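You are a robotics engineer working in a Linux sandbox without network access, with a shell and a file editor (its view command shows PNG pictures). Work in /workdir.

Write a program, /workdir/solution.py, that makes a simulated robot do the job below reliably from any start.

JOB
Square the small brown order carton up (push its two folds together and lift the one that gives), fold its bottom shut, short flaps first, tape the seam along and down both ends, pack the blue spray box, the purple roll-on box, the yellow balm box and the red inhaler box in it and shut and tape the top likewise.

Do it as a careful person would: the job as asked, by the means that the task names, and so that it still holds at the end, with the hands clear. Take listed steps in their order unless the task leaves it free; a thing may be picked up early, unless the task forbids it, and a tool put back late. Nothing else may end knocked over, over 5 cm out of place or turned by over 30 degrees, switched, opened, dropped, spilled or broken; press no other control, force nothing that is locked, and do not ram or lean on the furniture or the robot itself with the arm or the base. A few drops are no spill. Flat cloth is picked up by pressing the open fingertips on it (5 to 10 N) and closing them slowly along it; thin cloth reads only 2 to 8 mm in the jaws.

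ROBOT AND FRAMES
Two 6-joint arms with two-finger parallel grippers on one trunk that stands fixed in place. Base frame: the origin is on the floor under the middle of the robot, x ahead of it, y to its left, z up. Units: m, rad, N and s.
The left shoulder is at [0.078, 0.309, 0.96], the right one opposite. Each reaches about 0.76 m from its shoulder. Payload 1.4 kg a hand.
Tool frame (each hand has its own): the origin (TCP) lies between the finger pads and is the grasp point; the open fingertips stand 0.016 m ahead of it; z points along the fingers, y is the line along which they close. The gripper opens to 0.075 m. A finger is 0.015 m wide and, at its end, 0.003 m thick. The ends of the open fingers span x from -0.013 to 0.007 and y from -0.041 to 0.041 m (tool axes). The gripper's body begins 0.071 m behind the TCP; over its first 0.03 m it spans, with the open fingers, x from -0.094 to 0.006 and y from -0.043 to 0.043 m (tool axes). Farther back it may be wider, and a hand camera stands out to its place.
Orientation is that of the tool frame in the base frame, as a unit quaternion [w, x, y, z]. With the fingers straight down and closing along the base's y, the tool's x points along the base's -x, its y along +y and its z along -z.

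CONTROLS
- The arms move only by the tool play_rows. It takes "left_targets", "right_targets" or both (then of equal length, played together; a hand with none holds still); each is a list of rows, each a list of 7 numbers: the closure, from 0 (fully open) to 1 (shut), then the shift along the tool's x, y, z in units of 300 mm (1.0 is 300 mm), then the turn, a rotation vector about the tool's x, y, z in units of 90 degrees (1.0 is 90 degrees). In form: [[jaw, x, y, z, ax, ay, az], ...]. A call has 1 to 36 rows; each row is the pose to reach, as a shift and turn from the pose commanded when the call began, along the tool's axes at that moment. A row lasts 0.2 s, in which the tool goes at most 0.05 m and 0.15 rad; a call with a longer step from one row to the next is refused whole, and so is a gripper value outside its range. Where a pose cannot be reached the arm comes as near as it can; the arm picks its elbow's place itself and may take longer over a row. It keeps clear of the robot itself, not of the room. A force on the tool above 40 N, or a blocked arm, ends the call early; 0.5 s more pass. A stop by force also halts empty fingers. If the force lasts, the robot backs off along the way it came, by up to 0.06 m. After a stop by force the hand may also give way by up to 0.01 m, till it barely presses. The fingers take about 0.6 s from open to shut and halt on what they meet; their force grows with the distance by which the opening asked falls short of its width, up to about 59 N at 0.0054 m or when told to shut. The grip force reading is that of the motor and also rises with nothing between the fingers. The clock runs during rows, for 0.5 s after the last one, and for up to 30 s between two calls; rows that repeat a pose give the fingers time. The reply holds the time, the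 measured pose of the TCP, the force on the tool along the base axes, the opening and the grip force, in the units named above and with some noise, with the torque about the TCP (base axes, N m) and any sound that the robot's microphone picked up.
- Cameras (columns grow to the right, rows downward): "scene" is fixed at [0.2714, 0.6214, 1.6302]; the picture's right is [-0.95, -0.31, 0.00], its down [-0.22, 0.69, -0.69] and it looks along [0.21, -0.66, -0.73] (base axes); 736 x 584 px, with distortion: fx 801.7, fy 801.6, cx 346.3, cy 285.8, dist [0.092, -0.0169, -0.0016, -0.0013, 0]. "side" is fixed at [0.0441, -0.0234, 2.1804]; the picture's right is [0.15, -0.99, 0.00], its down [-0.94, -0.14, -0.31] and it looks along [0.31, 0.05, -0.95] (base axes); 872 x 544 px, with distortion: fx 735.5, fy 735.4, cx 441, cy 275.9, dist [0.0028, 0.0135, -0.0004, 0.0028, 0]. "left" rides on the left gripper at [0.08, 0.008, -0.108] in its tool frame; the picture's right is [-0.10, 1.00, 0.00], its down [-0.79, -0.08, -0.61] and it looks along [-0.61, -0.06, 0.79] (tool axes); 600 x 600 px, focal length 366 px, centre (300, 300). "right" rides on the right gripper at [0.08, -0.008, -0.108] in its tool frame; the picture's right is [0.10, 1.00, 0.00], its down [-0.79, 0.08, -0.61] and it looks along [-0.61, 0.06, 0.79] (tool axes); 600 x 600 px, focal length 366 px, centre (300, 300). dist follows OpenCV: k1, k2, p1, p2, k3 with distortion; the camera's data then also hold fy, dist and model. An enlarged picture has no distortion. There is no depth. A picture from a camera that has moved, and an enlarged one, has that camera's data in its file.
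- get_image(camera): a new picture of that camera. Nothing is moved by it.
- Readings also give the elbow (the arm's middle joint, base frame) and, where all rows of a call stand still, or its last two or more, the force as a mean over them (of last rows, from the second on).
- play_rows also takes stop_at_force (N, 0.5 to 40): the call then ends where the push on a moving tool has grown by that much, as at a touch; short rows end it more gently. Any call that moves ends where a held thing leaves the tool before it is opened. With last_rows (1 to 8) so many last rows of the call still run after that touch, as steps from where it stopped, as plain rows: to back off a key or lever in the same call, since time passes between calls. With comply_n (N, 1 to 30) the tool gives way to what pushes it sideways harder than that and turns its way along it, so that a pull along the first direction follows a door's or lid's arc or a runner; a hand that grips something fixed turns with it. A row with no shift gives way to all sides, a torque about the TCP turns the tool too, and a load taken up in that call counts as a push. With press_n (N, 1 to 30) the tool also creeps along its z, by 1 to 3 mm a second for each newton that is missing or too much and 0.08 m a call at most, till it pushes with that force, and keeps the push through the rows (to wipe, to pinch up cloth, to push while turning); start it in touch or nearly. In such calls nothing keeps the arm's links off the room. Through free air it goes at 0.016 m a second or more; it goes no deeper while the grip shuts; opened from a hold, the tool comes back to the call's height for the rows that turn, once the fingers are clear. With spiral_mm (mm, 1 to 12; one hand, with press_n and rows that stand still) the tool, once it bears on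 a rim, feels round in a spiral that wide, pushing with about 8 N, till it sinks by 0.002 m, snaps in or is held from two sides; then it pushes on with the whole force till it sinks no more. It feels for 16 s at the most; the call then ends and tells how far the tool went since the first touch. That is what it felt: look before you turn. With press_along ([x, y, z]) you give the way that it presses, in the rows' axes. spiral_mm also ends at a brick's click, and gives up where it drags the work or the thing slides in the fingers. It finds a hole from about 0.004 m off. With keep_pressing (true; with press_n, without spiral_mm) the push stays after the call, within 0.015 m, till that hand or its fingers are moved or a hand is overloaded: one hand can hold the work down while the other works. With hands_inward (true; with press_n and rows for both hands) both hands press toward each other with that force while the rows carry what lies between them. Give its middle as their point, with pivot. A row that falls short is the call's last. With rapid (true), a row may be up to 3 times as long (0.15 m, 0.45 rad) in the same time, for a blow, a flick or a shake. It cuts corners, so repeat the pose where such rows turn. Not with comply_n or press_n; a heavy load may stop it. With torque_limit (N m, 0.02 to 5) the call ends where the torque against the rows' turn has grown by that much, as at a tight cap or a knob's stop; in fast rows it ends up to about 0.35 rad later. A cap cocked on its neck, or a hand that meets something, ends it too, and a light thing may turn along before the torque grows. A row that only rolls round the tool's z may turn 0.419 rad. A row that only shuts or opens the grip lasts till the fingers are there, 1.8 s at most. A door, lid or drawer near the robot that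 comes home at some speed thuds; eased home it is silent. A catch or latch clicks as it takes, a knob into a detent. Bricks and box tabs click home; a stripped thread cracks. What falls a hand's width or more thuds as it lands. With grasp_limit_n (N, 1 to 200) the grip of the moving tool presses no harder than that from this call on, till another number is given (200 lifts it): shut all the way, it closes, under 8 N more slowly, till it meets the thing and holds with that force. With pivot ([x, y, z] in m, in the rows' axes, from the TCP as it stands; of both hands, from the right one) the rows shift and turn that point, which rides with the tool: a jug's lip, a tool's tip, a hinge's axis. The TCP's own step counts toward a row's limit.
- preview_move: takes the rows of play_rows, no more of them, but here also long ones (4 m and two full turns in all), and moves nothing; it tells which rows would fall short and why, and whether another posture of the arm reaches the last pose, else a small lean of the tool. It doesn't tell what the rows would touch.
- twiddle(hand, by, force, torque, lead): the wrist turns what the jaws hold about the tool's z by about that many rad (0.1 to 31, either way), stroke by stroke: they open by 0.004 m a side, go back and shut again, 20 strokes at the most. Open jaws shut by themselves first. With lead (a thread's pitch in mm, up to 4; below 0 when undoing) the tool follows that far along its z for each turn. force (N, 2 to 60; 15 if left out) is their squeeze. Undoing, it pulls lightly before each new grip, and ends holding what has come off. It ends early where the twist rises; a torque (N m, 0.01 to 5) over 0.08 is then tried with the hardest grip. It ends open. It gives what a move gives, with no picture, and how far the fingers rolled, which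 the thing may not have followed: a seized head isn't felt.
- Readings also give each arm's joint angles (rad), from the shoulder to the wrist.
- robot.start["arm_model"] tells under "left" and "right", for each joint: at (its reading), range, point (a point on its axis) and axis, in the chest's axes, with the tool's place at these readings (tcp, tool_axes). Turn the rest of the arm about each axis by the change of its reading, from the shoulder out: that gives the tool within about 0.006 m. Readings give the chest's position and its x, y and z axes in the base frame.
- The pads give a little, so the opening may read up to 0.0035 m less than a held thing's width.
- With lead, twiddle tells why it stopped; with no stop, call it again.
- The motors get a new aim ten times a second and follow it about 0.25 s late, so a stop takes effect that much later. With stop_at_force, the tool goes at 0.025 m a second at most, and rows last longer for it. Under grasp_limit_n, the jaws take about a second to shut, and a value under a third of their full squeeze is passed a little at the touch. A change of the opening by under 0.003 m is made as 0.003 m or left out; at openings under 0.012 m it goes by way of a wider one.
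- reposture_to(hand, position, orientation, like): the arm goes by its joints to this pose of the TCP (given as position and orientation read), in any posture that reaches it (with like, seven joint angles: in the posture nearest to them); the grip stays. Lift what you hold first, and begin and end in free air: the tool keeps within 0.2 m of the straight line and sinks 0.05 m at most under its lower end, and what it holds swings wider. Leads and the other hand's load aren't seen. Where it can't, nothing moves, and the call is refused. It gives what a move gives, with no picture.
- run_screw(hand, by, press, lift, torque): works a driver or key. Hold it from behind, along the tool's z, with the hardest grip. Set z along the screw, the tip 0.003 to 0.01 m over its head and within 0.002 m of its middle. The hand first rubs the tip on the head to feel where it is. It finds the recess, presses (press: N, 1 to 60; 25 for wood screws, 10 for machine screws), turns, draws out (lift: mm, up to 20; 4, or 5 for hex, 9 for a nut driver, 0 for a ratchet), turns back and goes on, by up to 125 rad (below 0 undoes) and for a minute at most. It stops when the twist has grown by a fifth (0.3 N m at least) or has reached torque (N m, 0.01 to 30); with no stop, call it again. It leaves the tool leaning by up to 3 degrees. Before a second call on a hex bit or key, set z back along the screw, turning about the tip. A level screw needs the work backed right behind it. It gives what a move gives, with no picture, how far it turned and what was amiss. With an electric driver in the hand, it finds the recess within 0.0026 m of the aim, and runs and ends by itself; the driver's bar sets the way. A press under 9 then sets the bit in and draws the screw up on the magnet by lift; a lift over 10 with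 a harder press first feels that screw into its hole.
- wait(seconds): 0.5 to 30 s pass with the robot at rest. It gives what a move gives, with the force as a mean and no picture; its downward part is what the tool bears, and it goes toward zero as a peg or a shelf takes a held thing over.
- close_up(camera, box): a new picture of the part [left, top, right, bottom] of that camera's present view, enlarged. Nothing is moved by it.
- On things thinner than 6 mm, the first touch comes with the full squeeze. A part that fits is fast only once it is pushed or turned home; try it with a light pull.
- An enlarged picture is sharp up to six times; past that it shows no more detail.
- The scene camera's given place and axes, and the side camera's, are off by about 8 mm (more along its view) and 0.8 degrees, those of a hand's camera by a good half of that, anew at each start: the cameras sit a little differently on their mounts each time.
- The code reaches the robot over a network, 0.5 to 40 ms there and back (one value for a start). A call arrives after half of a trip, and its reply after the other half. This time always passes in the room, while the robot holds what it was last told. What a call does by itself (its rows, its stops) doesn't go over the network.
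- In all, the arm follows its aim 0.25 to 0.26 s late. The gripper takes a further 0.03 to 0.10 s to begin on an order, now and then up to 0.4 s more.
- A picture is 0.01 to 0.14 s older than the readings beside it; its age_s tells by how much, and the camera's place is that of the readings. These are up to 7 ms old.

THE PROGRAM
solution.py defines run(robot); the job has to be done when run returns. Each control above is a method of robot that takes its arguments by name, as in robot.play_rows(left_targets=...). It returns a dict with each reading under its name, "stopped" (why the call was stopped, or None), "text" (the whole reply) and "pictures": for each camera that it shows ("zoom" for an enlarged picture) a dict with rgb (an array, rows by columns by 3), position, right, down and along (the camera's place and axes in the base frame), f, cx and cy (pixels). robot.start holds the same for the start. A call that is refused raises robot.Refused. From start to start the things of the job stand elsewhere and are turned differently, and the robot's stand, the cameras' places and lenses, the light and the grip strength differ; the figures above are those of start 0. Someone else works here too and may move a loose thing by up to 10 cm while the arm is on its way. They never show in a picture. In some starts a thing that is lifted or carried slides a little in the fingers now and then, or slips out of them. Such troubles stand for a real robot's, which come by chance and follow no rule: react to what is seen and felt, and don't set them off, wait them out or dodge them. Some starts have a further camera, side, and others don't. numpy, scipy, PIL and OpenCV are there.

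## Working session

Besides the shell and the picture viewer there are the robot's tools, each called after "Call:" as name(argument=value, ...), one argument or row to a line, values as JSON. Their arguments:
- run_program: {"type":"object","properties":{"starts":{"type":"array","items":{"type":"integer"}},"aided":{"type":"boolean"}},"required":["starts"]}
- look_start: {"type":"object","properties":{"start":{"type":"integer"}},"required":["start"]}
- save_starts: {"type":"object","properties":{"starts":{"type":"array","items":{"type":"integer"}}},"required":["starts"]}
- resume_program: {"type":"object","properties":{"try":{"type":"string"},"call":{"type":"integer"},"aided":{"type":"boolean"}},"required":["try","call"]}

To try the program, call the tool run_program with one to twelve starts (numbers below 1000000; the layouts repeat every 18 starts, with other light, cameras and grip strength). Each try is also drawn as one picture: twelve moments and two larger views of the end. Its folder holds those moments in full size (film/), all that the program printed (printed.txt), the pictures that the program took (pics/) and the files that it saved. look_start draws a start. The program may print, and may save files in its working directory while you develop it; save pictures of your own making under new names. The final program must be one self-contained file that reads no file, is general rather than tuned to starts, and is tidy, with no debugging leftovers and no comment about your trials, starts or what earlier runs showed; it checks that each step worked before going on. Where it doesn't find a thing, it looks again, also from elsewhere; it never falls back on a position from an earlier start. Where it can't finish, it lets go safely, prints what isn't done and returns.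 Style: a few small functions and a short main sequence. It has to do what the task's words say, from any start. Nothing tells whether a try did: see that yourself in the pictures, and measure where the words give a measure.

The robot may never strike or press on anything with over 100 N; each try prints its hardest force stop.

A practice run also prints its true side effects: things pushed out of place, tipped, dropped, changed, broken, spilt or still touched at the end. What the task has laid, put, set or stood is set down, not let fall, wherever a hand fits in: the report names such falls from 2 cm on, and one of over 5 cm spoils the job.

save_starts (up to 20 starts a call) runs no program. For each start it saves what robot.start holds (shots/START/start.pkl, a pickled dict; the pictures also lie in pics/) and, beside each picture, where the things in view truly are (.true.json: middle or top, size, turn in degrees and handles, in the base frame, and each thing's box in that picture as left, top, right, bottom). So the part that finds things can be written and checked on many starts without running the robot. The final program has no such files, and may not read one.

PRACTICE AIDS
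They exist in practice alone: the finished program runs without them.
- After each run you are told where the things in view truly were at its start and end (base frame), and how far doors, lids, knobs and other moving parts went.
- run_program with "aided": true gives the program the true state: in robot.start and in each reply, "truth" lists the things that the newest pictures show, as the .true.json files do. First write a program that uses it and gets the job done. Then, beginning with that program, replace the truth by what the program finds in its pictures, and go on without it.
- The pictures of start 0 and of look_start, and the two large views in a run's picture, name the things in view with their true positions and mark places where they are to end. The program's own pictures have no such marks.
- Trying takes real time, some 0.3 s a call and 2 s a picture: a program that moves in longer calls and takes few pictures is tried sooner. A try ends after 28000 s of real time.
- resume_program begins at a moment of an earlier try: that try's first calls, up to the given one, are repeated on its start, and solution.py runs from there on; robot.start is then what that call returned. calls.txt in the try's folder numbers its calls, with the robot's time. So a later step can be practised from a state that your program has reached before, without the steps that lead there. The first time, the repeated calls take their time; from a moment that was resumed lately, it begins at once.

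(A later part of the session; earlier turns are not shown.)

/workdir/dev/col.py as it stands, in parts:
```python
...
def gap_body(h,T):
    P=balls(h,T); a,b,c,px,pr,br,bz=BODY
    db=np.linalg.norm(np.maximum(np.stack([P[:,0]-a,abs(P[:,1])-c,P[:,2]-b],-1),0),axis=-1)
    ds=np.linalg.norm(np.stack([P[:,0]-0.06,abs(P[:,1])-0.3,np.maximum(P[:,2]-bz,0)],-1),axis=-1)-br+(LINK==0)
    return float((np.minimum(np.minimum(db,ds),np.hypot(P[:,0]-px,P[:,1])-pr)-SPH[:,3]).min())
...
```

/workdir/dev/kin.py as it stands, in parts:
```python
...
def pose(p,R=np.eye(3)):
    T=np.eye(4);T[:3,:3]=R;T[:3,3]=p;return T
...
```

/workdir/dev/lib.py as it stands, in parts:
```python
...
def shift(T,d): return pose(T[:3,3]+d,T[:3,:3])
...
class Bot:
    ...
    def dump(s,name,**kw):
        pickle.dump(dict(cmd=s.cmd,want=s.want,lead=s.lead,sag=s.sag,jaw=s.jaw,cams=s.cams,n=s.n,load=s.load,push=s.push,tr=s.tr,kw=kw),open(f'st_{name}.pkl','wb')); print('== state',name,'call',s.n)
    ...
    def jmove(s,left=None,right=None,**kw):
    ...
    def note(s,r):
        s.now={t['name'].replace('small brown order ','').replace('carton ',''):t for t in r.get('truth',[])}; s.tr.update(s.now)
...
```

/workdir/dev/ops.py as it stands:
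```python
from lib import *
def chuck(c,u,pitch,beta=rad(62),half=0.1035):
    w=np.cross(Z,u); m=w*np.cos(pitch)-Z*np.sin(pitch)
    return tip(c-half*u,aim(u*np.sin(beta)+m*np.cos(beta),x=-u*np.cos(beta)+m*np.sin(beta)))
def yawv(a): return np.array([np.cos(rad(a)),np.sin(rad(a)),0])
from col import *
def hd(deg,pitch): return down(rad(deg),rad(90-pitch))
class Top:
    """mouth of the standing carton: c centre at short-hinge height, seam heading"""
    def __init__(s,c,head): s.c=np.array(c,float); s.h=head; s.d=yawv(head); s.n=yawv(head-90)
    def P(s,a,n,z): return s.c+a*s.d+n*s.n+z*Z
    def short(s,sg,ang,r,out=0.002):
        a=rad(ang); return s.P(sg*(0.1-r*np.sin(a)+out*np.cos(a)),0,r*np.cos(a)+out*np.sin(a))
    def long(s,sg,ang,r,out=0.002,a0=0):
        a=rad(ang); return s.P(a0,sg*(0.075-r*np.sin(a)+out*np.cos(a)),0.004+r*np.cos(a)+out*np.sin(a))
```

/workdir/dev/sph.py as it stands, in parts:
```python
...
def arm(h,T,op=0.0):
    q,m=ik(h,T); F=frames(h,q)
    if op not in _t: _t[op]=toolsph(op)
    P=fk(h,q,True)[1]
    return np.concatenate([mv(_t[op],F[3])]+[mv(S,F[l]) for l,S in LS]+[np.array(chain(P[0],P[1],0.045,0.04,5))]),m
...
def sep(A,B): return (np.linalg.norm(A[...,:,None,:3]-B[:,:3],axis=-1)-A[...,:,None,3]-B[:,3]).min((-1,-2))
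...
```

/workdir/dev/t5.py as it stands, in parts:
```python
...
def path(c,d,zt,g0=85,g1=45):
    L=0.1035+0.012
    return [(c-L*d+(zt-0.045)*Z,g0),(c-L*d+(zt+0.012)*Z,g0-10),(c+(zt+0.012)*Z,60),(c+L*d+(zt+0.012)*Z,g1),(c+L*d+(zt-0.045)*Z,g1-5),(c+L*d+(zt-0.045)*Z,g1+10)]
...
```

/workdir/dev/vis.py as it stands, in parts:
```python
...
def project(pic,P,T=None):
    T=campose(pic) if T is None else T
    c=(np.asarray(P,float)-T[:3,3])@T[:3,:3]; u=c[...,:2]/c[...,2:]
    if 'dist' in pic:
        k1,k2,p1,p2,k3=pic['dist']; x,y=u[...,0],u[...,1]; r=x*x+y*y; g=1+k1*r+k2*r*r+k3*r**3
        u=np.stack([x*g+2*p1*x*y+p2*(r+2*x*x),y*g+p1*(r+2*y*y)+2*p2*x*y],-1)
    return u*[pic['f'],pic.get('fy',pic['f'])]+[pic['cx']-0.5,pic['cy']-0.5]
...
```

View /workdir/v/a.png

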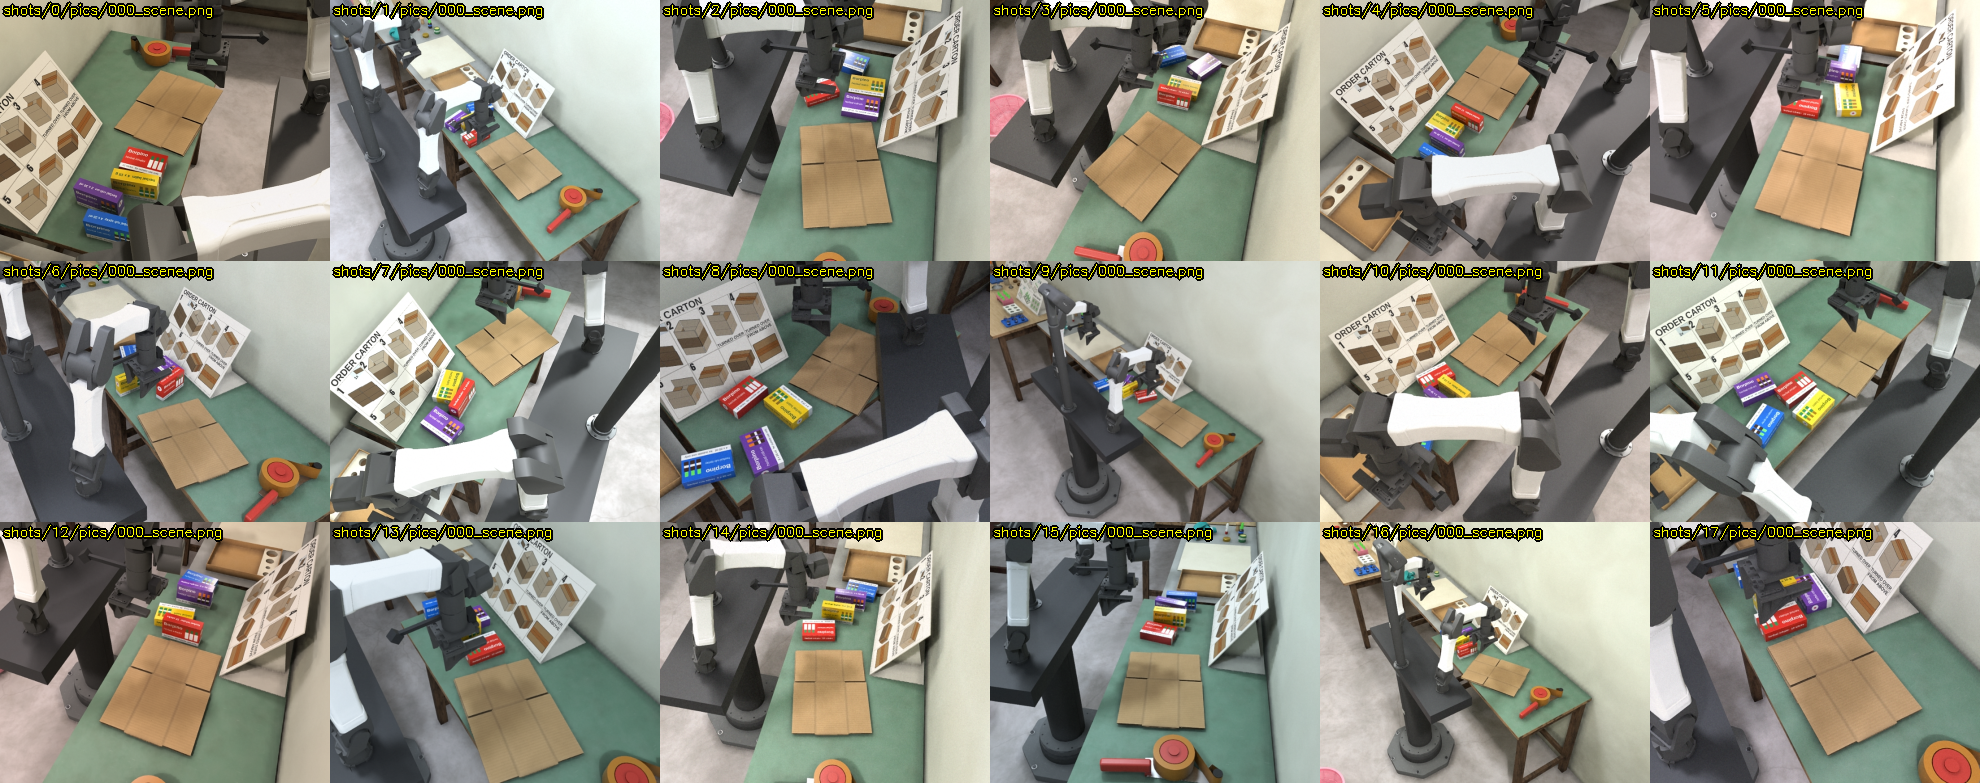

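```bash
cd /workdir; cat > solution.py <<'E'
import sys; sys.path.insert(0,'/workdir/dev')
from sph import *
CAM={h:pose([0.08,0.008*s,-0.108],aim([-0.61,-0.06*s,0.79],x=[-0.1*s,1,0])) for h,s in (('left',1),('right',-1))}
PARK={'left':pose([0.22,0.52,1.05],hd(50,75)),'right':pose([0.22,-0.55,1.08],hd(-55,75))}
def clear(h,T,xl):
    A,m=arm(h,T,0.075); A=A[:-5]
    lf=(A[:,0]+A[:,3]<xl+(A[:,2]-0.74)*0.6-0.02)|(A[:,1]+A[:,3]<-0.13)
    return m>0.06 and (A[:,2]-A[:,3]).min()>0.86 and lf.all() and gap_body(h,T)>0.04
def poses(h,c,xl,n,q0,seed):
    r=np.random.default_rng(seed); out=[]
    while len(out)<n:
        el=r.uniform(32,88); az=r.uniform(0,360); v=yawv(az)*np.cos(rad(el))+Z*np.sin(rad(el)); p=c+v*r.uniform(0.27,0.42)
        C=pose(p,aim(-v+r.normal(0,0.1,3),x=r.normal(size=3))); T=C@inv(CAM[h])
        if clear(h,T,xl) and project(dict(f=366,cx=300,cy=300),c,C)[1]<290: out.append(ik(h,T)[0])
    seq=[]; q=q0
    while out:
        out.sort(key=lambda u:np.abs(u-q).max())
        for i,u in enumerate(out):
            if all(clear(h,fk(h,q+(u-q)*t),xl) for t in np.linspace(0.15,1,8)): q=out.pop(i); seq.append(q); break
        else: break
    return seq
def run(robot):
    b=Bot(robot); b.note(robot.start); k=b.now['carton']; u=yawv(k['yaw']); c=np.array(k['centre'])+0.075*u; xl=b.now['leaflet']['centre'][0]-0.096; D=[]
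    b.go(left=shift(b.want['left'],0.06*Z),right=shift(b.want['right'],0.06*Z)); b.jmove(**PARK)
    for h in H:
        seq=poses(h,c,xl,30,ik(h,PARK[h])[0],1); print(h,len(seq)); qs=[]
        for q in seq:
            q0=b.q(h); b.jmove(**{h:fk(h,q)}); p=b.pic(h); D.append(dict(h=h,pic=p,q=b.q(h),q0=q0,at=b.at(h),cmd=b.cmd[h],truth=b.now.get('carton'),F=b.F(h))); qs.append(q)
        b.go(**{h:shift(b.want[h],0.03*Z)}) if ik(h,shift(b.want[h],0.03*Z))[1]>0 else None
        for q in qs[::-1][1:]+[ik(h,PARK[h])[0]]:
            a=ik(h,b.want[h])[0]; e=ik(h,PARK[h])[0]
            if all(clear(h,fk(h,a+(e-a)*t),xl) for t in np.linspace(0.1,0.9,9)): break
            b.jmove(**{h:fk(h,q)})
        b.jmove(**{h:PARK[h]})
    pickle.dump(dict(D=D,k=k,scene=b.pic('scene')),open('D.pkl','wb'))
if __name__=='__main__':
    for h in H:
        t=time.time(); s=poses(h,np.array([0.372,-0.218,0.742]),0.542,30,ik(h,PARK[h])[0],1); print(len(s),time.time()-t,np.min(s,0),np.max(s,0),clear(h,PARK[h],0.542))
E
python3 solution.py
```

```text
29 1.3753657341003418 [ 0.6019  0.1751  0.6238 -0.2041  0.5652 -1.8431] [1.2495 1.0153 2.2152 1.4214 2.1532 1.9804] True
30 0.40673303604125977 [-0.4651 -0.5641  1.3718  0.5426  0.7302 -1.8989] [1.0736 0.6973 2.6208 1.4716 2.4328 1.994 ] False
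```

```bash
cd /workdir; sed -i "s/pose(\[0.22,-0.55,1.08\],hd(-55,75))/pose([0.22,-0.53,1.04],hd(-55,65))/" solution.py; python3 solution.py
```

```text
29 1.3987369537353516 [ 0.6019  0.1751  0.6238 -0.2041  0.5652 -1.8431] [1.2495 1.0153 2.2152 1.4214 2.1532 1.9804] True
30 0.38596105575561523 [-0.4651 -0.5641  1.3718  0.5426  0.7302 -1.8989] [1.0736 0.6973 2.6208 1.4716 2.4328 1.994 ] True
```

Call:
run_program(
  starts=[3,4,21],
  aided=true,
)

```text
start 3: the program crashed; ended at 0 s after 0 calls; force stops 0; side effects: none; picture: runs/057_start3/film.png
truly, at the start (base frame, m): small brown order carton middle [0.395, -0.147, 0.742], turned -108.0 degrees; blue spray box middle [0.285, 0.301, 0.757], turned 43.0 degrees; small brown order carton inside top [0.35, -0.133, 0.818], turned -108.0 degrees; purple roll-on box middle [0.448, 0.285, 0.757], turned -118.0 degrees; yellow balm box middle [0.401, 0.141, 0.757], turned 2.0 degrees; red inhaler box middle [0.385, 0.06, 0.781], turned 4.0 degrees; small brown order carton left bottom flap middle [0.319, -0.097, 0.748], turned to 0.0 degrees (shut 90.0, open 0.0); small brown order carton front bottom flap middle [0.308, -0.12, 0.742], turned to 0.0 degrees (shut 90.0, open 0.0); small brown order carton left wall middle [0.403, -0.124, 0.748], turned to 2.0 degrees (shut 90.0, open 0.0); small brown order carton back bottom flap middle [0.262, -0.262, 0.751], turned to 0.0 degrees (shut 90.0, open 0.0); small brown order carton right bottom flap middle [0.258, -0.287, 0.744], turned to -0.0 degrees (shut 90.0, open 0.0); small brown order carton back wall middle [0.349, -0.29, 0.751], turned to 178.0 degrees (shut 90.0, open 0.0); small brown order carton left top flap middle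 [0.486, -0.15, 0.748], turned to 0.0 degrees (shut 90.0, open 0.0); small brown order carton front top flap middle [0.482, -0.175, 0.742], turned to 0.0 degrees (shut 90.0, open 0.0); small brown order carton right wall middle [0.342, -0.314, 0.744], turned to 2.0 degrees (shut 90.0, open 0.0); carton leaflet middle [0.638, 0.12, 0.873], turned -90.0 degrees
truly, at the end (base frame, m): small brown order carton middle [0.395, -0.147, 0.742], turned -108.0 degrees; blue spray box middle [0.285, 0.301, 0.757], turned 43.0 degrees; small brown order carton inside top [0.35, -0.133, 0.818], turned -108.0 degrees; purple roll-on box middle [0.448, 0.285, 0.757], turned -118.0 degrees; yellow balm box middle [0.401, 0.141, 0.757], turned 2.0 degrees; red inhaler box middle [0.385, 0.06, 0.781], turned 4.0 degrees; small brown order carton left bottom flap middle [0.319, -0.097, 0.748], turned to 0.0 degrees (shut 90.0, open 0.0); small brown order carton front bottom flap middle [0.308, -0.12, 0.742], turned to 0.0 degrees (shut 90.0, open 0.0); small brown order carton left wall middle [0.403, -0.124, 0.748], turned to 2.0 degrees (shut 90.0, open 0.0); small brown order carton back bottom flap middle [0.262, -0.262, 0.751], turned to 0.0 degrees (shut 90.0, open 0.0); small brown order carton right bottom flap middle [0.258, -0.287, 0.744], turned to -0.0 degrees (shut 90.0, open 0.0); small brown order carton back wall middle [0.349, -0.29, 0.751], turned to 178.0 degrees (shut 90.0, open 0.0); small brown order carton left top flap middle [0.486, -0.15, 0.748], turned to 0.0 degrees (shut 90.0, open 0.0); small brown order carton front top flap middle [0.482, -0.175, 0.742], turned to 0.0 degrees (shut 90.0, open 0.0); small brown order carton right wall middle [0.342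, -0.314, 0.744], turned to 2.0 degrees (shut 90.0, open 0.0); carton leaflet middle [0.638, 0.12, 0.873], turned -90.0 degrees
truly, parts that move: small brown order carton left bottom flap turns from 90 (shut) to 0 (open) degrees: 0 at the start, 0 to 0 on the way, 0 at the end; small brown order carton front bottom flap turns from 90 (shut) to 0 (open) degrees: 0 at the start, 0 to 0 on the way, 0 at the end; small brown order carton left wall turns from 90 (shut) to 0 (open) degrees: 2 at the start, 2 to 2 on the way, 2 at the end; small brown order carton back bottom flap turns from 90 (shut) to 0 (open) degrees: 0 at the start, 0 to 0 on the way, 0 at the end; small brown order carton right bottom flap turns from 90 (shut) to 0 (open) degrees: -0 at the start, -0 to -0 on the way, -0 at the end; small brown order carton back wall turns from 90 (shut) to 0 (open) degrees: 178 at the start, 178 to 178 on the way, 178 at the end; small brown order carton left top flap turns from 90 (shut) to 0 (open) degrees: 0 at the start, 0 to 0 on the way, 0 at the end; small brown order carton front top flap turns from 90 (shut) to 0 (open) degrees: 0 at the start, 0 to 0 on the way, 0 at the end
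Traceback (most recent call last):
  File "solution.py", line 24, in run
    b.go(left=shift(b.want['left'],0.06*Z),right=shift(b.want['right'],0.06*Z)); b.jmove(**PARK)
    ~~~~^^^^^^^^^^^^^^^^^^^^^^^^^^^^^^^^^^^^^^^^^^^^^^^^^^^^^^^^^^^^^^^^^^^^^^^
  File "/workdir/dev/lib.py", line 86, in go
    return s.play(paths,jaws,**kw)
           ~~~~~~^^^^^^^^^^^^^^^^^
  File "/workdir/dev/lib.py", line 79, in play
    if worst[h][0]<-0.02: raise RuntimeError(f'reach {h} {worst[h]}')
                          ^^^^^^^^^^^^^^^^^^^^^^^^^^^^^^^^^^^^^^^^^^^
RuntimeError: reach left (np.float64(-0.07549535102861982), array([0.5363, 0.2989, 1.2256, 1.6114, 1.5649, 0.5223]))

start 4: the program crashed; ended at 0 s after 0 calls; force stops 0; side effects: none; picture: runs/057_start4/film.png
truly, at the start (base frame, m): small brown order carton middle [0.51, -0.115, 0.742], turned -90.0 degrees; blue spray box middle [0.475, 0.265, 0.781], turned 0.0 degrees; small brown order carton inside top [0.463, -0.115, 0.818], turned -90.0 degrees; purple roll-on box middle [0.479, 0.197, 0.781], turned 0.0 degrees; yellow balm box middle [0.541, 0.129, 0.757], turned 0.0 degrees; red inhaler box middle [0.479, 0.061, 0.781], turned 0.0 degrees; small brown order carton left bottom flap middle [0.423, -0.09, 0.748], turned to 0.0 degrees (shut 90.0, open 0.0); small brown order carton front bottom flap middle [0.419, -0.115, 0.742], turned to 0.0 degrees (shut 90.0, open 0.0); small brown order carton back bottom flap middle [0.419, -0.265, 0.751], turned to 0.0 degrees (shut 90.0, open 0.0); small brown order carton left wall middle [0.51, -0.09, 0.748], turned to 2.0 degrees (shut 90.0, open 0.0); small brown order carton back wall middle [0.51, -0.265, 0.751], turned to 178.0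 degrees (shut 90.0, open 0.0); small brown order carton left top flap middle [0.597, -0.09, 0.748], turned to 0.0 degrees (shut 90.0, open 0.0); small brown order carton front top flap middle [0.601, -0.115, 0.742], turned to 0.0 degrees (shut 90.0, open 0.0)
truly, at the end (base frame, m): small brown order carton middle [0.51, -0.115, 0.742], turned -90.0 degrees; blue spray box middle [0.475, 0.265, 0.781], turned 0.0 degrees; small brown order carton inside top [0.463, -0.115, 0.818], turned -90.0 degrees; purple roll-on box middle [0.479, 0.197, 0.781], turned 0.0 degrees; yellow balm box middle [0.541, 0.129, 0.757], turned 0.0 degrees; red inhaler box middle [0.479, 0.061, 0.781], turned 0.0 degrees; small brown order carton left bottom flap middle [0.423, -0.09, 0.748], turned to 0.0 degrees (shut 90.0, open 0.0); small brown order carton front bottom flap middle [0.419, -0.115, 0.742], turned to 0.0 degrees (shut 90.0, open 0.0); small brown order carton back bottom flap middle [0.419, -0.265, 0.751], turned to 0.0 degrees (shut 90.0, open 0.0); small brown order carton left wall middle [0.51, -0.09, 0.748], turned to 2.0 degrees (shut 90.0, open 0.0); small brown order carton back wall middle [0.51, -0.265, 0.751], turned to 178.0 degrees (shut 90.0, open 0.0); small brown order carton left top flap middle [0.597, -0.09, 0.748], turned to 0.0 degrees (shut 90.0, open 0.0); small brown order carton front top flap middle [0.601, -0.115, 0.742], turned to 0.0 degrees (shut 90.0, open 0.0)
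truly, parts that move: small brown order carton left bottom flap turns from 90 (shut) to 0 (open) degrees: 0 at the start, 0 to 0 on the way, 0 at the end; small brown order carton front bottom flap turns from 90 (shut) to 0 (open) degrees: 0 at the start, 0 to 0 on the way, 0 at the end; small brown order carton back bottom flap turns from 90 (shut) to 0 (open) degrees: 0 at the start, 0 to 0 on the way, 0 at the end; small brown order carton left wall turns from 90 (shut) to 0 (open) degrees: 2 at the start, 2 to 2 on the way, 2 at the end; small brown order carton back wall turns from 90 (shut) to 0 (open) degrees: 178 at the start, 178 to 178 on the way, 178 at the end; small brown order carton left top flap turns from 90 (shut) to 0 (open) degrees: 0 at the start, 0 to 0 on the way, 0 at the end; small brown order carton front top flap turns from 90 (shut) to 0 (open) degrees: 0 at the start, 0 to 0 on the way, 0 at the end
Traceback (most recent call last):
  File "solution.py", line 23, in run
    b=Bot(robot); b.note(robot.start); k=b.now['carton']; u=yawv(k['yaw']); c=np.array(k['centre'])+0.075*u; xl=b.now['leaflet']['centre'][0]-0.096; D=[]
                                                                                                                ~~~~~^^^^^^^^^^^
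KeyError: 'leaflet'

start 21: the program crashed; ended at 0 s after 0 calls; force stops 0; side effects: none; picture: runs/057_start21/film.png
truly, at the start (base frame, m): small brown order carton middle [0.395, -0.147, 0.742], turned -108.0 degrees; blue spray box middle [0.285, 0.301, 0.757], turned 43.0 degrees; small brown order carton inside top [0.35, -0.133, 0.818], turned -108.0 degrees; purple roll-on box middle [0.448, 0.285, 0.757], turned -118.0 degrees; yellow balm box middle [0.401, 0.141, 0.757], turned 2.0 degrees; red inhaler box middle [0.385, 0.06, 0.781], turned 4.0 degrees; small brown order carton left bottom flap middle [0.319, -0.097, 0.748], turned to 0.0 degrees (shut 90.0, open 0.0); small brown order carton front bottom flap middle [0.308, -0.12, 0.742], turned to 0.0 degrees (shut 90.0, open 0.0); small brown order carton left wall middle [0.403, -0.124, 0.748], turned to 2.0 degrees (shut 90.0, open 0.0); small brown order carton back bottom flap middle [0.262, -0.262, 0.751], turned to 0.0 degrees (shut 90.0, open 0.0); small brown order carton right bottom flap middle [0.258, -0.287, 0.744], turned to -0.0 degrees (shut 90.0, open 0.0); small brown order carton back wall middle [0.349, -0.29, 0.751], turned to 178.0 degrees (shut 90.0, open 0.0); small brown order carton right wall middle [0.342, -0.314, 0.744], turned to 2.0 degrees (shut 90.0, open 0.0); small brown order carton left top flap middle [0.486, -0.15, 0.748], turned to 0.0 degrees (shut 90.0, open 0.0); small brown order carton front top flap middle [0.482, -0.175, 0.742], turned to 0.0 degrees (shut 90.0, open 0.0); small brown order carton back top flap middle [0.436, -0.318, 0.751], turned to 0.0 degrees (shut 90.0, open 0.0)
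truly, at the end (base frame, m): small brown order carton middle [0.395, -0.147, 0.742], turned -108.0 degrees; blue spray box middle [0.285, 0.301, 0.757], turned 43.0 degrees; small brown order carton inside top [0.35, -0.133, 0.818], turned -108.0 degrees; purple roll-on box middle [0.448, 0.285, 0.757], turned -118.0 degrees; yellow balm box middle [0.401, 0.141, 0.757], turned 2.0 degrees; red inhaler box middle [0.385, 0.06, 0.781], turned 4.0 degrees; small brown order carton left bottom flap middle [0.319, -0.097, 0.748], turned to 0.0 degrees (shut 90.0, open 0.0); small brown order carton front bottom flap middle [0.308, -0.12, 0.742], turned to 0.0 degrees (shut 90.0, open 0.0); small brown order carton left wall middle [0.403, -0.124, 0.748], turned to 2.0 degrees (shut 90.0, open 0.0); small brown order carton back bottom flap middle [0.262, -0.262, 0.751], turned to 0.0 degrees (shut 90.0, open 0.0); small brown order carton right bottom flap middle [0.258, -0.287, 0.744], turned to -0.0 degrees (shut 90.0, open 0.0); small brown order carton back wall middle [0.349, -0.29, 0.751], turned to 178.0 degrees (shut 90.0, open 0.0); small brown order carton right wall middle [0.342, -0.314, 0.744], turned to 2.0 degrees (shut 90.0, open 0.0); small brown order carton left top flap middle [0.486, -0.15, 0.748], turned to 0.0 degrees (shut 90.0, open 0.0); small brown order carton front top flap middle [0.482, -0.175, 0.742], turned to 0.0 degrees (shut 90.0, open 0.0); small brown order carton back top flap middle [0.436, -0.318, 0.751], turned to 0.0 degrees (shut 90.0, open 0.0)
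truly, parts that move: small brown order carton left bottom flap turns from 90 (shut) to 0 (open) degrees: 0 at the start, 0 to 0 on the way, 0 at the end; small brown order carton front bottom flap turns from 90 (shut) to 0 (open) degrees: 0 at the start, 0 to 0 on the way, 0 at the end; small brown order carton left wall turns from 90 (shut) to 0 (open) degrees: 2 at the start, 2 to 2 on the way, 2 at the end; small brown order carton back bottom flap turns from 90 (shut) to 0 (open) degrees: 0 at the start, 0 to 0 on the way, 0 at the end; small brown order carton right bottom flap turns from 90 (shut) to 0 (open) degrees: -0 at the start, -0 to -0 on the way, -0 at the end; small brown order carton back wall turns from 90 (shut) to 0 (open) degrees: 178 at the start, 178 to 178 on the way, 178 at the end; small brown order carton right wall turns from 90 (shut) to 0 (open) degrees: 2 at the start, 2 to 2 on the way, 2 at the end; small brown order carton left top flap turns from 90 (shut) to 0 (open) degrees: 0 at the start, 0 to 0 on the way, 0 at the end
Traceback (most recent call last):
  File "solution.py", line 23, in run
    b=Bot(robot); b.note(robot.start); k=b.now['carton']; u=yawv(k['yaw']); c=np.array(k['centre'])+0.075*u; xl=b.now['leaflet']['centre'][0]-0.096; D=[]
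                                                                                                                ~~~~~^^^^^^^^^^^
KeyError: 'leaflet'
```

```bash
ls /workdir/runs | tail -3
```

```text
057_start21
057_start3
057_start4
```

```bash
cd /workdir; cat > dev/mock.py <<'E'
"""dry run: python3 dev/mock.py START [run state]  (perfect kinematics, frozen pictures)"""
import sys,pickle,runpy,os,copy; sys.path.insert(0,'/workdir/dev')
from sph import *
class Mock:
    class Refused(Exception): pass
    def __init__(s,n,st=None):
        s.start=pickle.load(open(f'/workdir/shots/{n}/start.pkl','rb')); s.t=0; s.calls=0; s.worst={}
        import json,glob
        s.truth=list({t['name']:t for f in glob.glob(f'/workdir/shots/{n}/pics/*.true.json') for t in (lambda d:d if isinstance(d,list) else d['things'])(json.load(open(f)))}.values())
        s.T={h:pose(s.start[h+'_position'],q2R(s.start[h+'_orientation'])) for h in H}; s.j={h:0 for h in H}
        if st: d=pickle.load(open(f'/workdir/runs/{st[0]}/st_{st[1]}.pkl','rb')); s.T=dict(d['cmd']); s.j=d['jaw']; s.truth=list(d['tr'].values())
        s.start={**s.start,**s.read(),'truth':s.truth}
    def read(s):
        r=dict(t=s.t,stopped=None,text='t: 0'); s.calls+=1
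        for h in H: r.update({h+'_position':list(s.T[h][:3,3]),h+'_orientation':R2q(s.T[h][:3,:3]),h+'_joint angles':q7(ik(h,s.T[h])[0]),h+'_contact_force':[0,0,0],h+'_ft_torque':[0,0,0],h+'_opening':0.075*(1-s.j[h]),h+'_gripper_force':0})
        return r
    def play_rows(s,**kw):
        rows={h:kw[h+'_targets'] for h in H if h+'_targets' in kw}; T0=dict(s.T); n=len(next(iter(rows.values()))); assert n<=36
        for k in range(n):
            for h,R in rows.items():
                r=R[k]; T=T0[h]@pose(np.array(r[1:4])*0.3,Rot.from_rotvec(np.array(r[4:7])*np.pi/2).as_matrix()); d,a=gap(s.T[h],T); assert d<=0.05 and a<=0.15,(h,d,a); s.T[h]=T; s.j[h]=r[0]
            if k%2==0 or k==n-1:
                A={h:arm(h,s.T[h],round(0.075*(1-s.j[h]),2)) for h in H}
                for key,v in (('arms',sep(A['left'][0],A['right'][0])),('bodyL',gap_body('left',s.T['left'])),('bodyR',gap_body('right',s.T['right'])),('reachL',A['left'][1]),('reachR',A['right'][1])):
                    if v<s.worst.get(key,(9,))[0]: s.worst[key]=(round(float(v),3),s.calls)
        s.t+=0.2*n+0.5; return s.read()
    def get_image(s,camera): return {'pictures':{camera:s.start['pictures'].get(camera)},'truth':s.truth,'text':'','stopped':None}
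    def close_up(s,camera,box): return {'pictures':{'zoom':s.start['pictures'][camera]},'truth':s.truth,'text':'','stopped':None}
    def wait(s,seconds): s.t+=seconds; return s.read()
if __name__=='__main__':
    m=Mock(int(sys.argv[1]),sys.argv[2:4] or None); os.makedirs('/tmp/mock',exist_ok=True); os.chdir('/tmp/mock')
    import io,contextlib; out=io.StringIO()
    try:
        with contextlib.redirect_stdout(out): runpy.run_path('/workdir/solution.py')['run'](m)
    except Exception: print(out.getvalue()[-600:]); raise
    if os.environ.get('V'): print(out.getvalue())
    print('ok t=%.0f calls=%d'%(m.t,m.calls),m.worst)
E
sed -i "s/xl=b.now\['leaflet'\]\['centre'\]\[0\]-0.096/xl=0.542/; s/    b.go(left=shift(b.want\['left'\],0.06\*Z),right=shift(b.want\['right'\],0.06\*Z)); b.jmove(\*\*PARK)/    b.jmove(**PARK)/" solution.py; python3 dev/mock.py 3; python3 dev/mock.py 4
```

```text
ok t=111 calls=65 {'arms': (0.047, 23), 'bodyL': (0.044, 30), 'bodyR': (0.052, 44), 'reachL': (0.066, 25), 'reachR': (0.052, 35)}
ok t=88 calls=53 {'arms': (0.054, 13), 'bodyL': (0.048, 13), 'bodyR': (0.11, 50), 'reachL': (0.048, 1), 'reachR': (0.051, 33)}
```

Call:
run_program(
  starts=[3,4],
  aided=true,
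)

```text
start 3: the program ran to its end; ended at 121 s after 124 calls; force stops 0; side effects: none; picture: runs/058_start3/film.png
truly, at the start (base frame, m): small brown order carton middle [0.395, -0.147, 0.742], turned -108.0 degrees; blue spray box middle [0.285, 0.301, 0.757], turned 43.0 degrees; small brown order carton inside top [0.35, -0.133, 0.818], turned -108.0 degrees; purple roll-on box middle [0.448, 0.285, 0.757], turned -118.0 degrees; yellow balm box middle [0.401, 0.141, 0.757], turned 2.0 degrees; red inhaler box middle [0.385, 0.06, 0.781], turned 4.0 degrees; small brown order carton left bottom flap middle [0.319, -0.097, 0.748], turned to 0.0 degrees (shut 90.0, open 0.0); small brown order carton front bottom flap middle [0.308, -0.12, 0.742], turned to 0.0 degrees (shut 90.0, open 0.0); small brown order carton left wall middle [0.403, -0.124, 0.748], turned to 2.0 degrees (shut 90.0, open 0.0); small brown order carton back bottom flap middle [0.262, -0.262, 0.751], turned to 0.0 degrees (shut 90.0, open 0.0); small brown order carton right bottom flap middle [0.258, -0.287, 0.744], turned to -0.0 degrees (shut 90.0, open 0.0); small brown order carton back wall middle [0.349, -0.29, 0.751], turned to 178.0 degrees (shut 90.0, open 0.0); small brown order carton left top flap middle [0.486, -0.15, 0.748], turned to 0.0 degrees (shut 90.0, open 0.0); small brown order carton front top flap middle [0.482, -0.175, 0.742], turned to 0.0 degrees (shut 90.0, open 0.0); small brown order carton right wall middle [0.342, -0.314, 0.744], turned to 2.0 degrees (shut 90.0, open 0.0); carton leaflet middle [0.638, 0.12, 0.873], turned -90.0 degrees
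truly, at the end (base frame, m): blue spray box middle [0.285, 0.301, 0.757], turned 43.0 degrees; small brown order carton inside top [0.35, -0.133, 0.818], turned -108.0 degrees; purple roll-on box middle [0.448, 0.285, 0.757], turned -118.0 degrees; yellow balm box middle [0.401, 0.141, 0.757], turned 2.0 degrees; red inhaler box middle [0.385, 0.06, 0.781], turned 4.0 degrees; red tape gun middle [0.449, -0.521, 0.769], turned 10.0 degrees; small brown order carton right bottom flap middle [0.258, -0.287, 0.744], turned to -0.0 degrees (shut 90.0, open 0.0); small brown order carton right wall middle [0.342, -0.314, 0.744], turned to 2.0 degrees (shut 90.0, open 0.0); small brown order carton back bottom flap middle [0.262, -0.262, 0.751], turned to 0.0 degrees (shut 90.0, open 0.0); small brown order carton back wall middle [0.349, -0.29, 0.751], turned to 178.0 degrees (shut 90.0, open 0.0); small brown order carton right top flap middle [0.425, -0.341, 0.744], turned to -0.0 degrees (shut 90.0, open 0.0); small brown order carton back top flap middle [0.436, -0.318, 0.751], turned to 0.0 degrees (shut 90.0, open 0.0); brown gift tray middle [0.5, 0.5, 0.755], turned -90.0 degrees
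truly, parts that move: small brown order carton left bottom flap turns from 90 (shut) to 0 (open) degrees: 0 at the start, 0 to 0 on the way, 0 at the end; small brown order carton front bottom flap turns from 90 (shut) to 0 (open) degrees: 0 at the start, 0 to 0 on the way, 0 at the end; small brown order carton left wall turns from 90 (shut) to 0 (open) degrees: 2 at the start, 2 to 2 on the way, 2 at the end; small brown order carton back bottom flap turns from 90 (shut) to 0 (open) degrees: 0 at the start, 0 to 0 on the way, 0 at the end; small brown order carton right bottom flap turns from 90 (shut) to 0 (open) degrees: -0 at the start, -0 to -0 on the way, -0 at the end; small brown order carton back wall turns from 90 (shut) to 0 (open) degrees: 178 at the start, 178 to 178 on the way, 178 at the end; small brown order carton left top flap turns from 90 (shut) to 0 (open) degrees: 0 at the start, 0 to 0 on the way, 0 at the end; small brown order carton front top flap turns from 90 (shut) to 0 (open) degrees: 0 at the start, 0 to 0 on the way, 0 at the end
left 29
right 30

start 4: the program ran to its end; ended at 94 s after 100 calls; force stops 0; side effects: none; picture: runs/058_start4/film.png
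truly, at the start (base frame, m): small brown order carton middle [0.51, -0.115, 0.742], turned -90.0 degrees; blue spray box middle [0.475, 0.265, 0.781], turned 0.0 degrees; small brown order carton inside top [0.463, -0.115, 0.818], turned -90.0 degrees; purple roll-on box middle [0.479, 0.197, 0.781], turned 0.0 degrees; yellow balm box middle [0.541, 0.129, 0.757], turned 0.0 degrees; red inhaler box middle [0.479, 0.061, 0.781], turned 0.0 degrees; small brown order carton left bottom flap middle [0.423, -0.09, 0.748], turned to 0.0 degrees (shut 90.0, open 0.0); small brown order carton front bottom flap middle [0.419, -0.115, 0.742], turned to 0.0 degrees (shut 90.0, open 0.0); small brown order carton back bottom flap middle [0.419, -0.265, 0.751], turned to 0.0 degrees (shut 90.0, open 0.0); small brown order carton left wall middle [0.51, -0.09, 0.748], turned to 2.0 degrees (shut 90.0, open 0.0); small brown order carton back wall middle [0.51, -0.265, 0.751], turned to 178.0 degrees (shut 90.0, open 0.0); small brown order carton left top flap middle [0.597, -0.09, 0.748], turned to 0.0 degrees (shut 90.0, open 0.0); small brown order carton front top flap middle [0.601, -0.115, 0.742], turned to 0.0 degrees (shut 90.0, open 0.0)
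truly, at the end (base frame, m): small brown order carton middle [0.51, -0.115, 0.742], turned -90.0 degrees; blue spray box middle [0.475, 0.265, 0.781], turned 0.0 degrees; small brown order carton inside top [0.463, -0.115, 0.818], turned -90.0 degrees; purple roll-on box middle [0.479, 0.197, 0.781], turned 0.0 degrees; yellow balm box middle [0.541, 0.129, 0.757], turned 0.0 degrees; red inhaler box middle [0.479, 0.061, 0.781], turned 0.0 degrees; small brown order carton back bottom flap middle [0.419, -0.265, 0.751], turned to 0.0 degrees (shut 90.0, open 0.0)
truly, parts that move: small brown order carton left bottom flap turns from 90 (shut) to 0 (open) degrees: 0 at the start, 0 to 0 on the way, 0 at the end; small brown order carton front bottom flap turns from 90 (shut) to 0 (open) degrees: 0 at the start, 0 to 0 on the way, 0 at the end; small brown order carton back bottom flap turns from 90 (shut) to 0 (open) degrees: 0 at the start, 0 to 0 on the way, 0 at the end; small brown order carton left wall turns from 90 (shut) to 0 (open) degrees: 2 at the start, 2 to 2 on the way, 2 at the end; small brown order carton back wall turns from 90 (shut) to 0 (open) degrees: 178 at the start, 178 to 178 on the way, 178 at the end; small brown order carton left top flap turns from 90 (shut) to 0 (open) degrees: 0 at the start, 0 to 0 on the way, 0 at the end; small brown order carton front top flap turns from 90 (shut) to 0 (open) degrees: 0 at the start, 0 to 0 on the way, 0 at the end; small brown order carton back top flap turns from 90 (shut) to 0 (open) degrees: 0 at the start, 0 to 0 on the way, 0 at the end
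left 17
right 30
```

```bash
ls /workdir/runs | tail -2
```

```text
058_start3
058_start4
```

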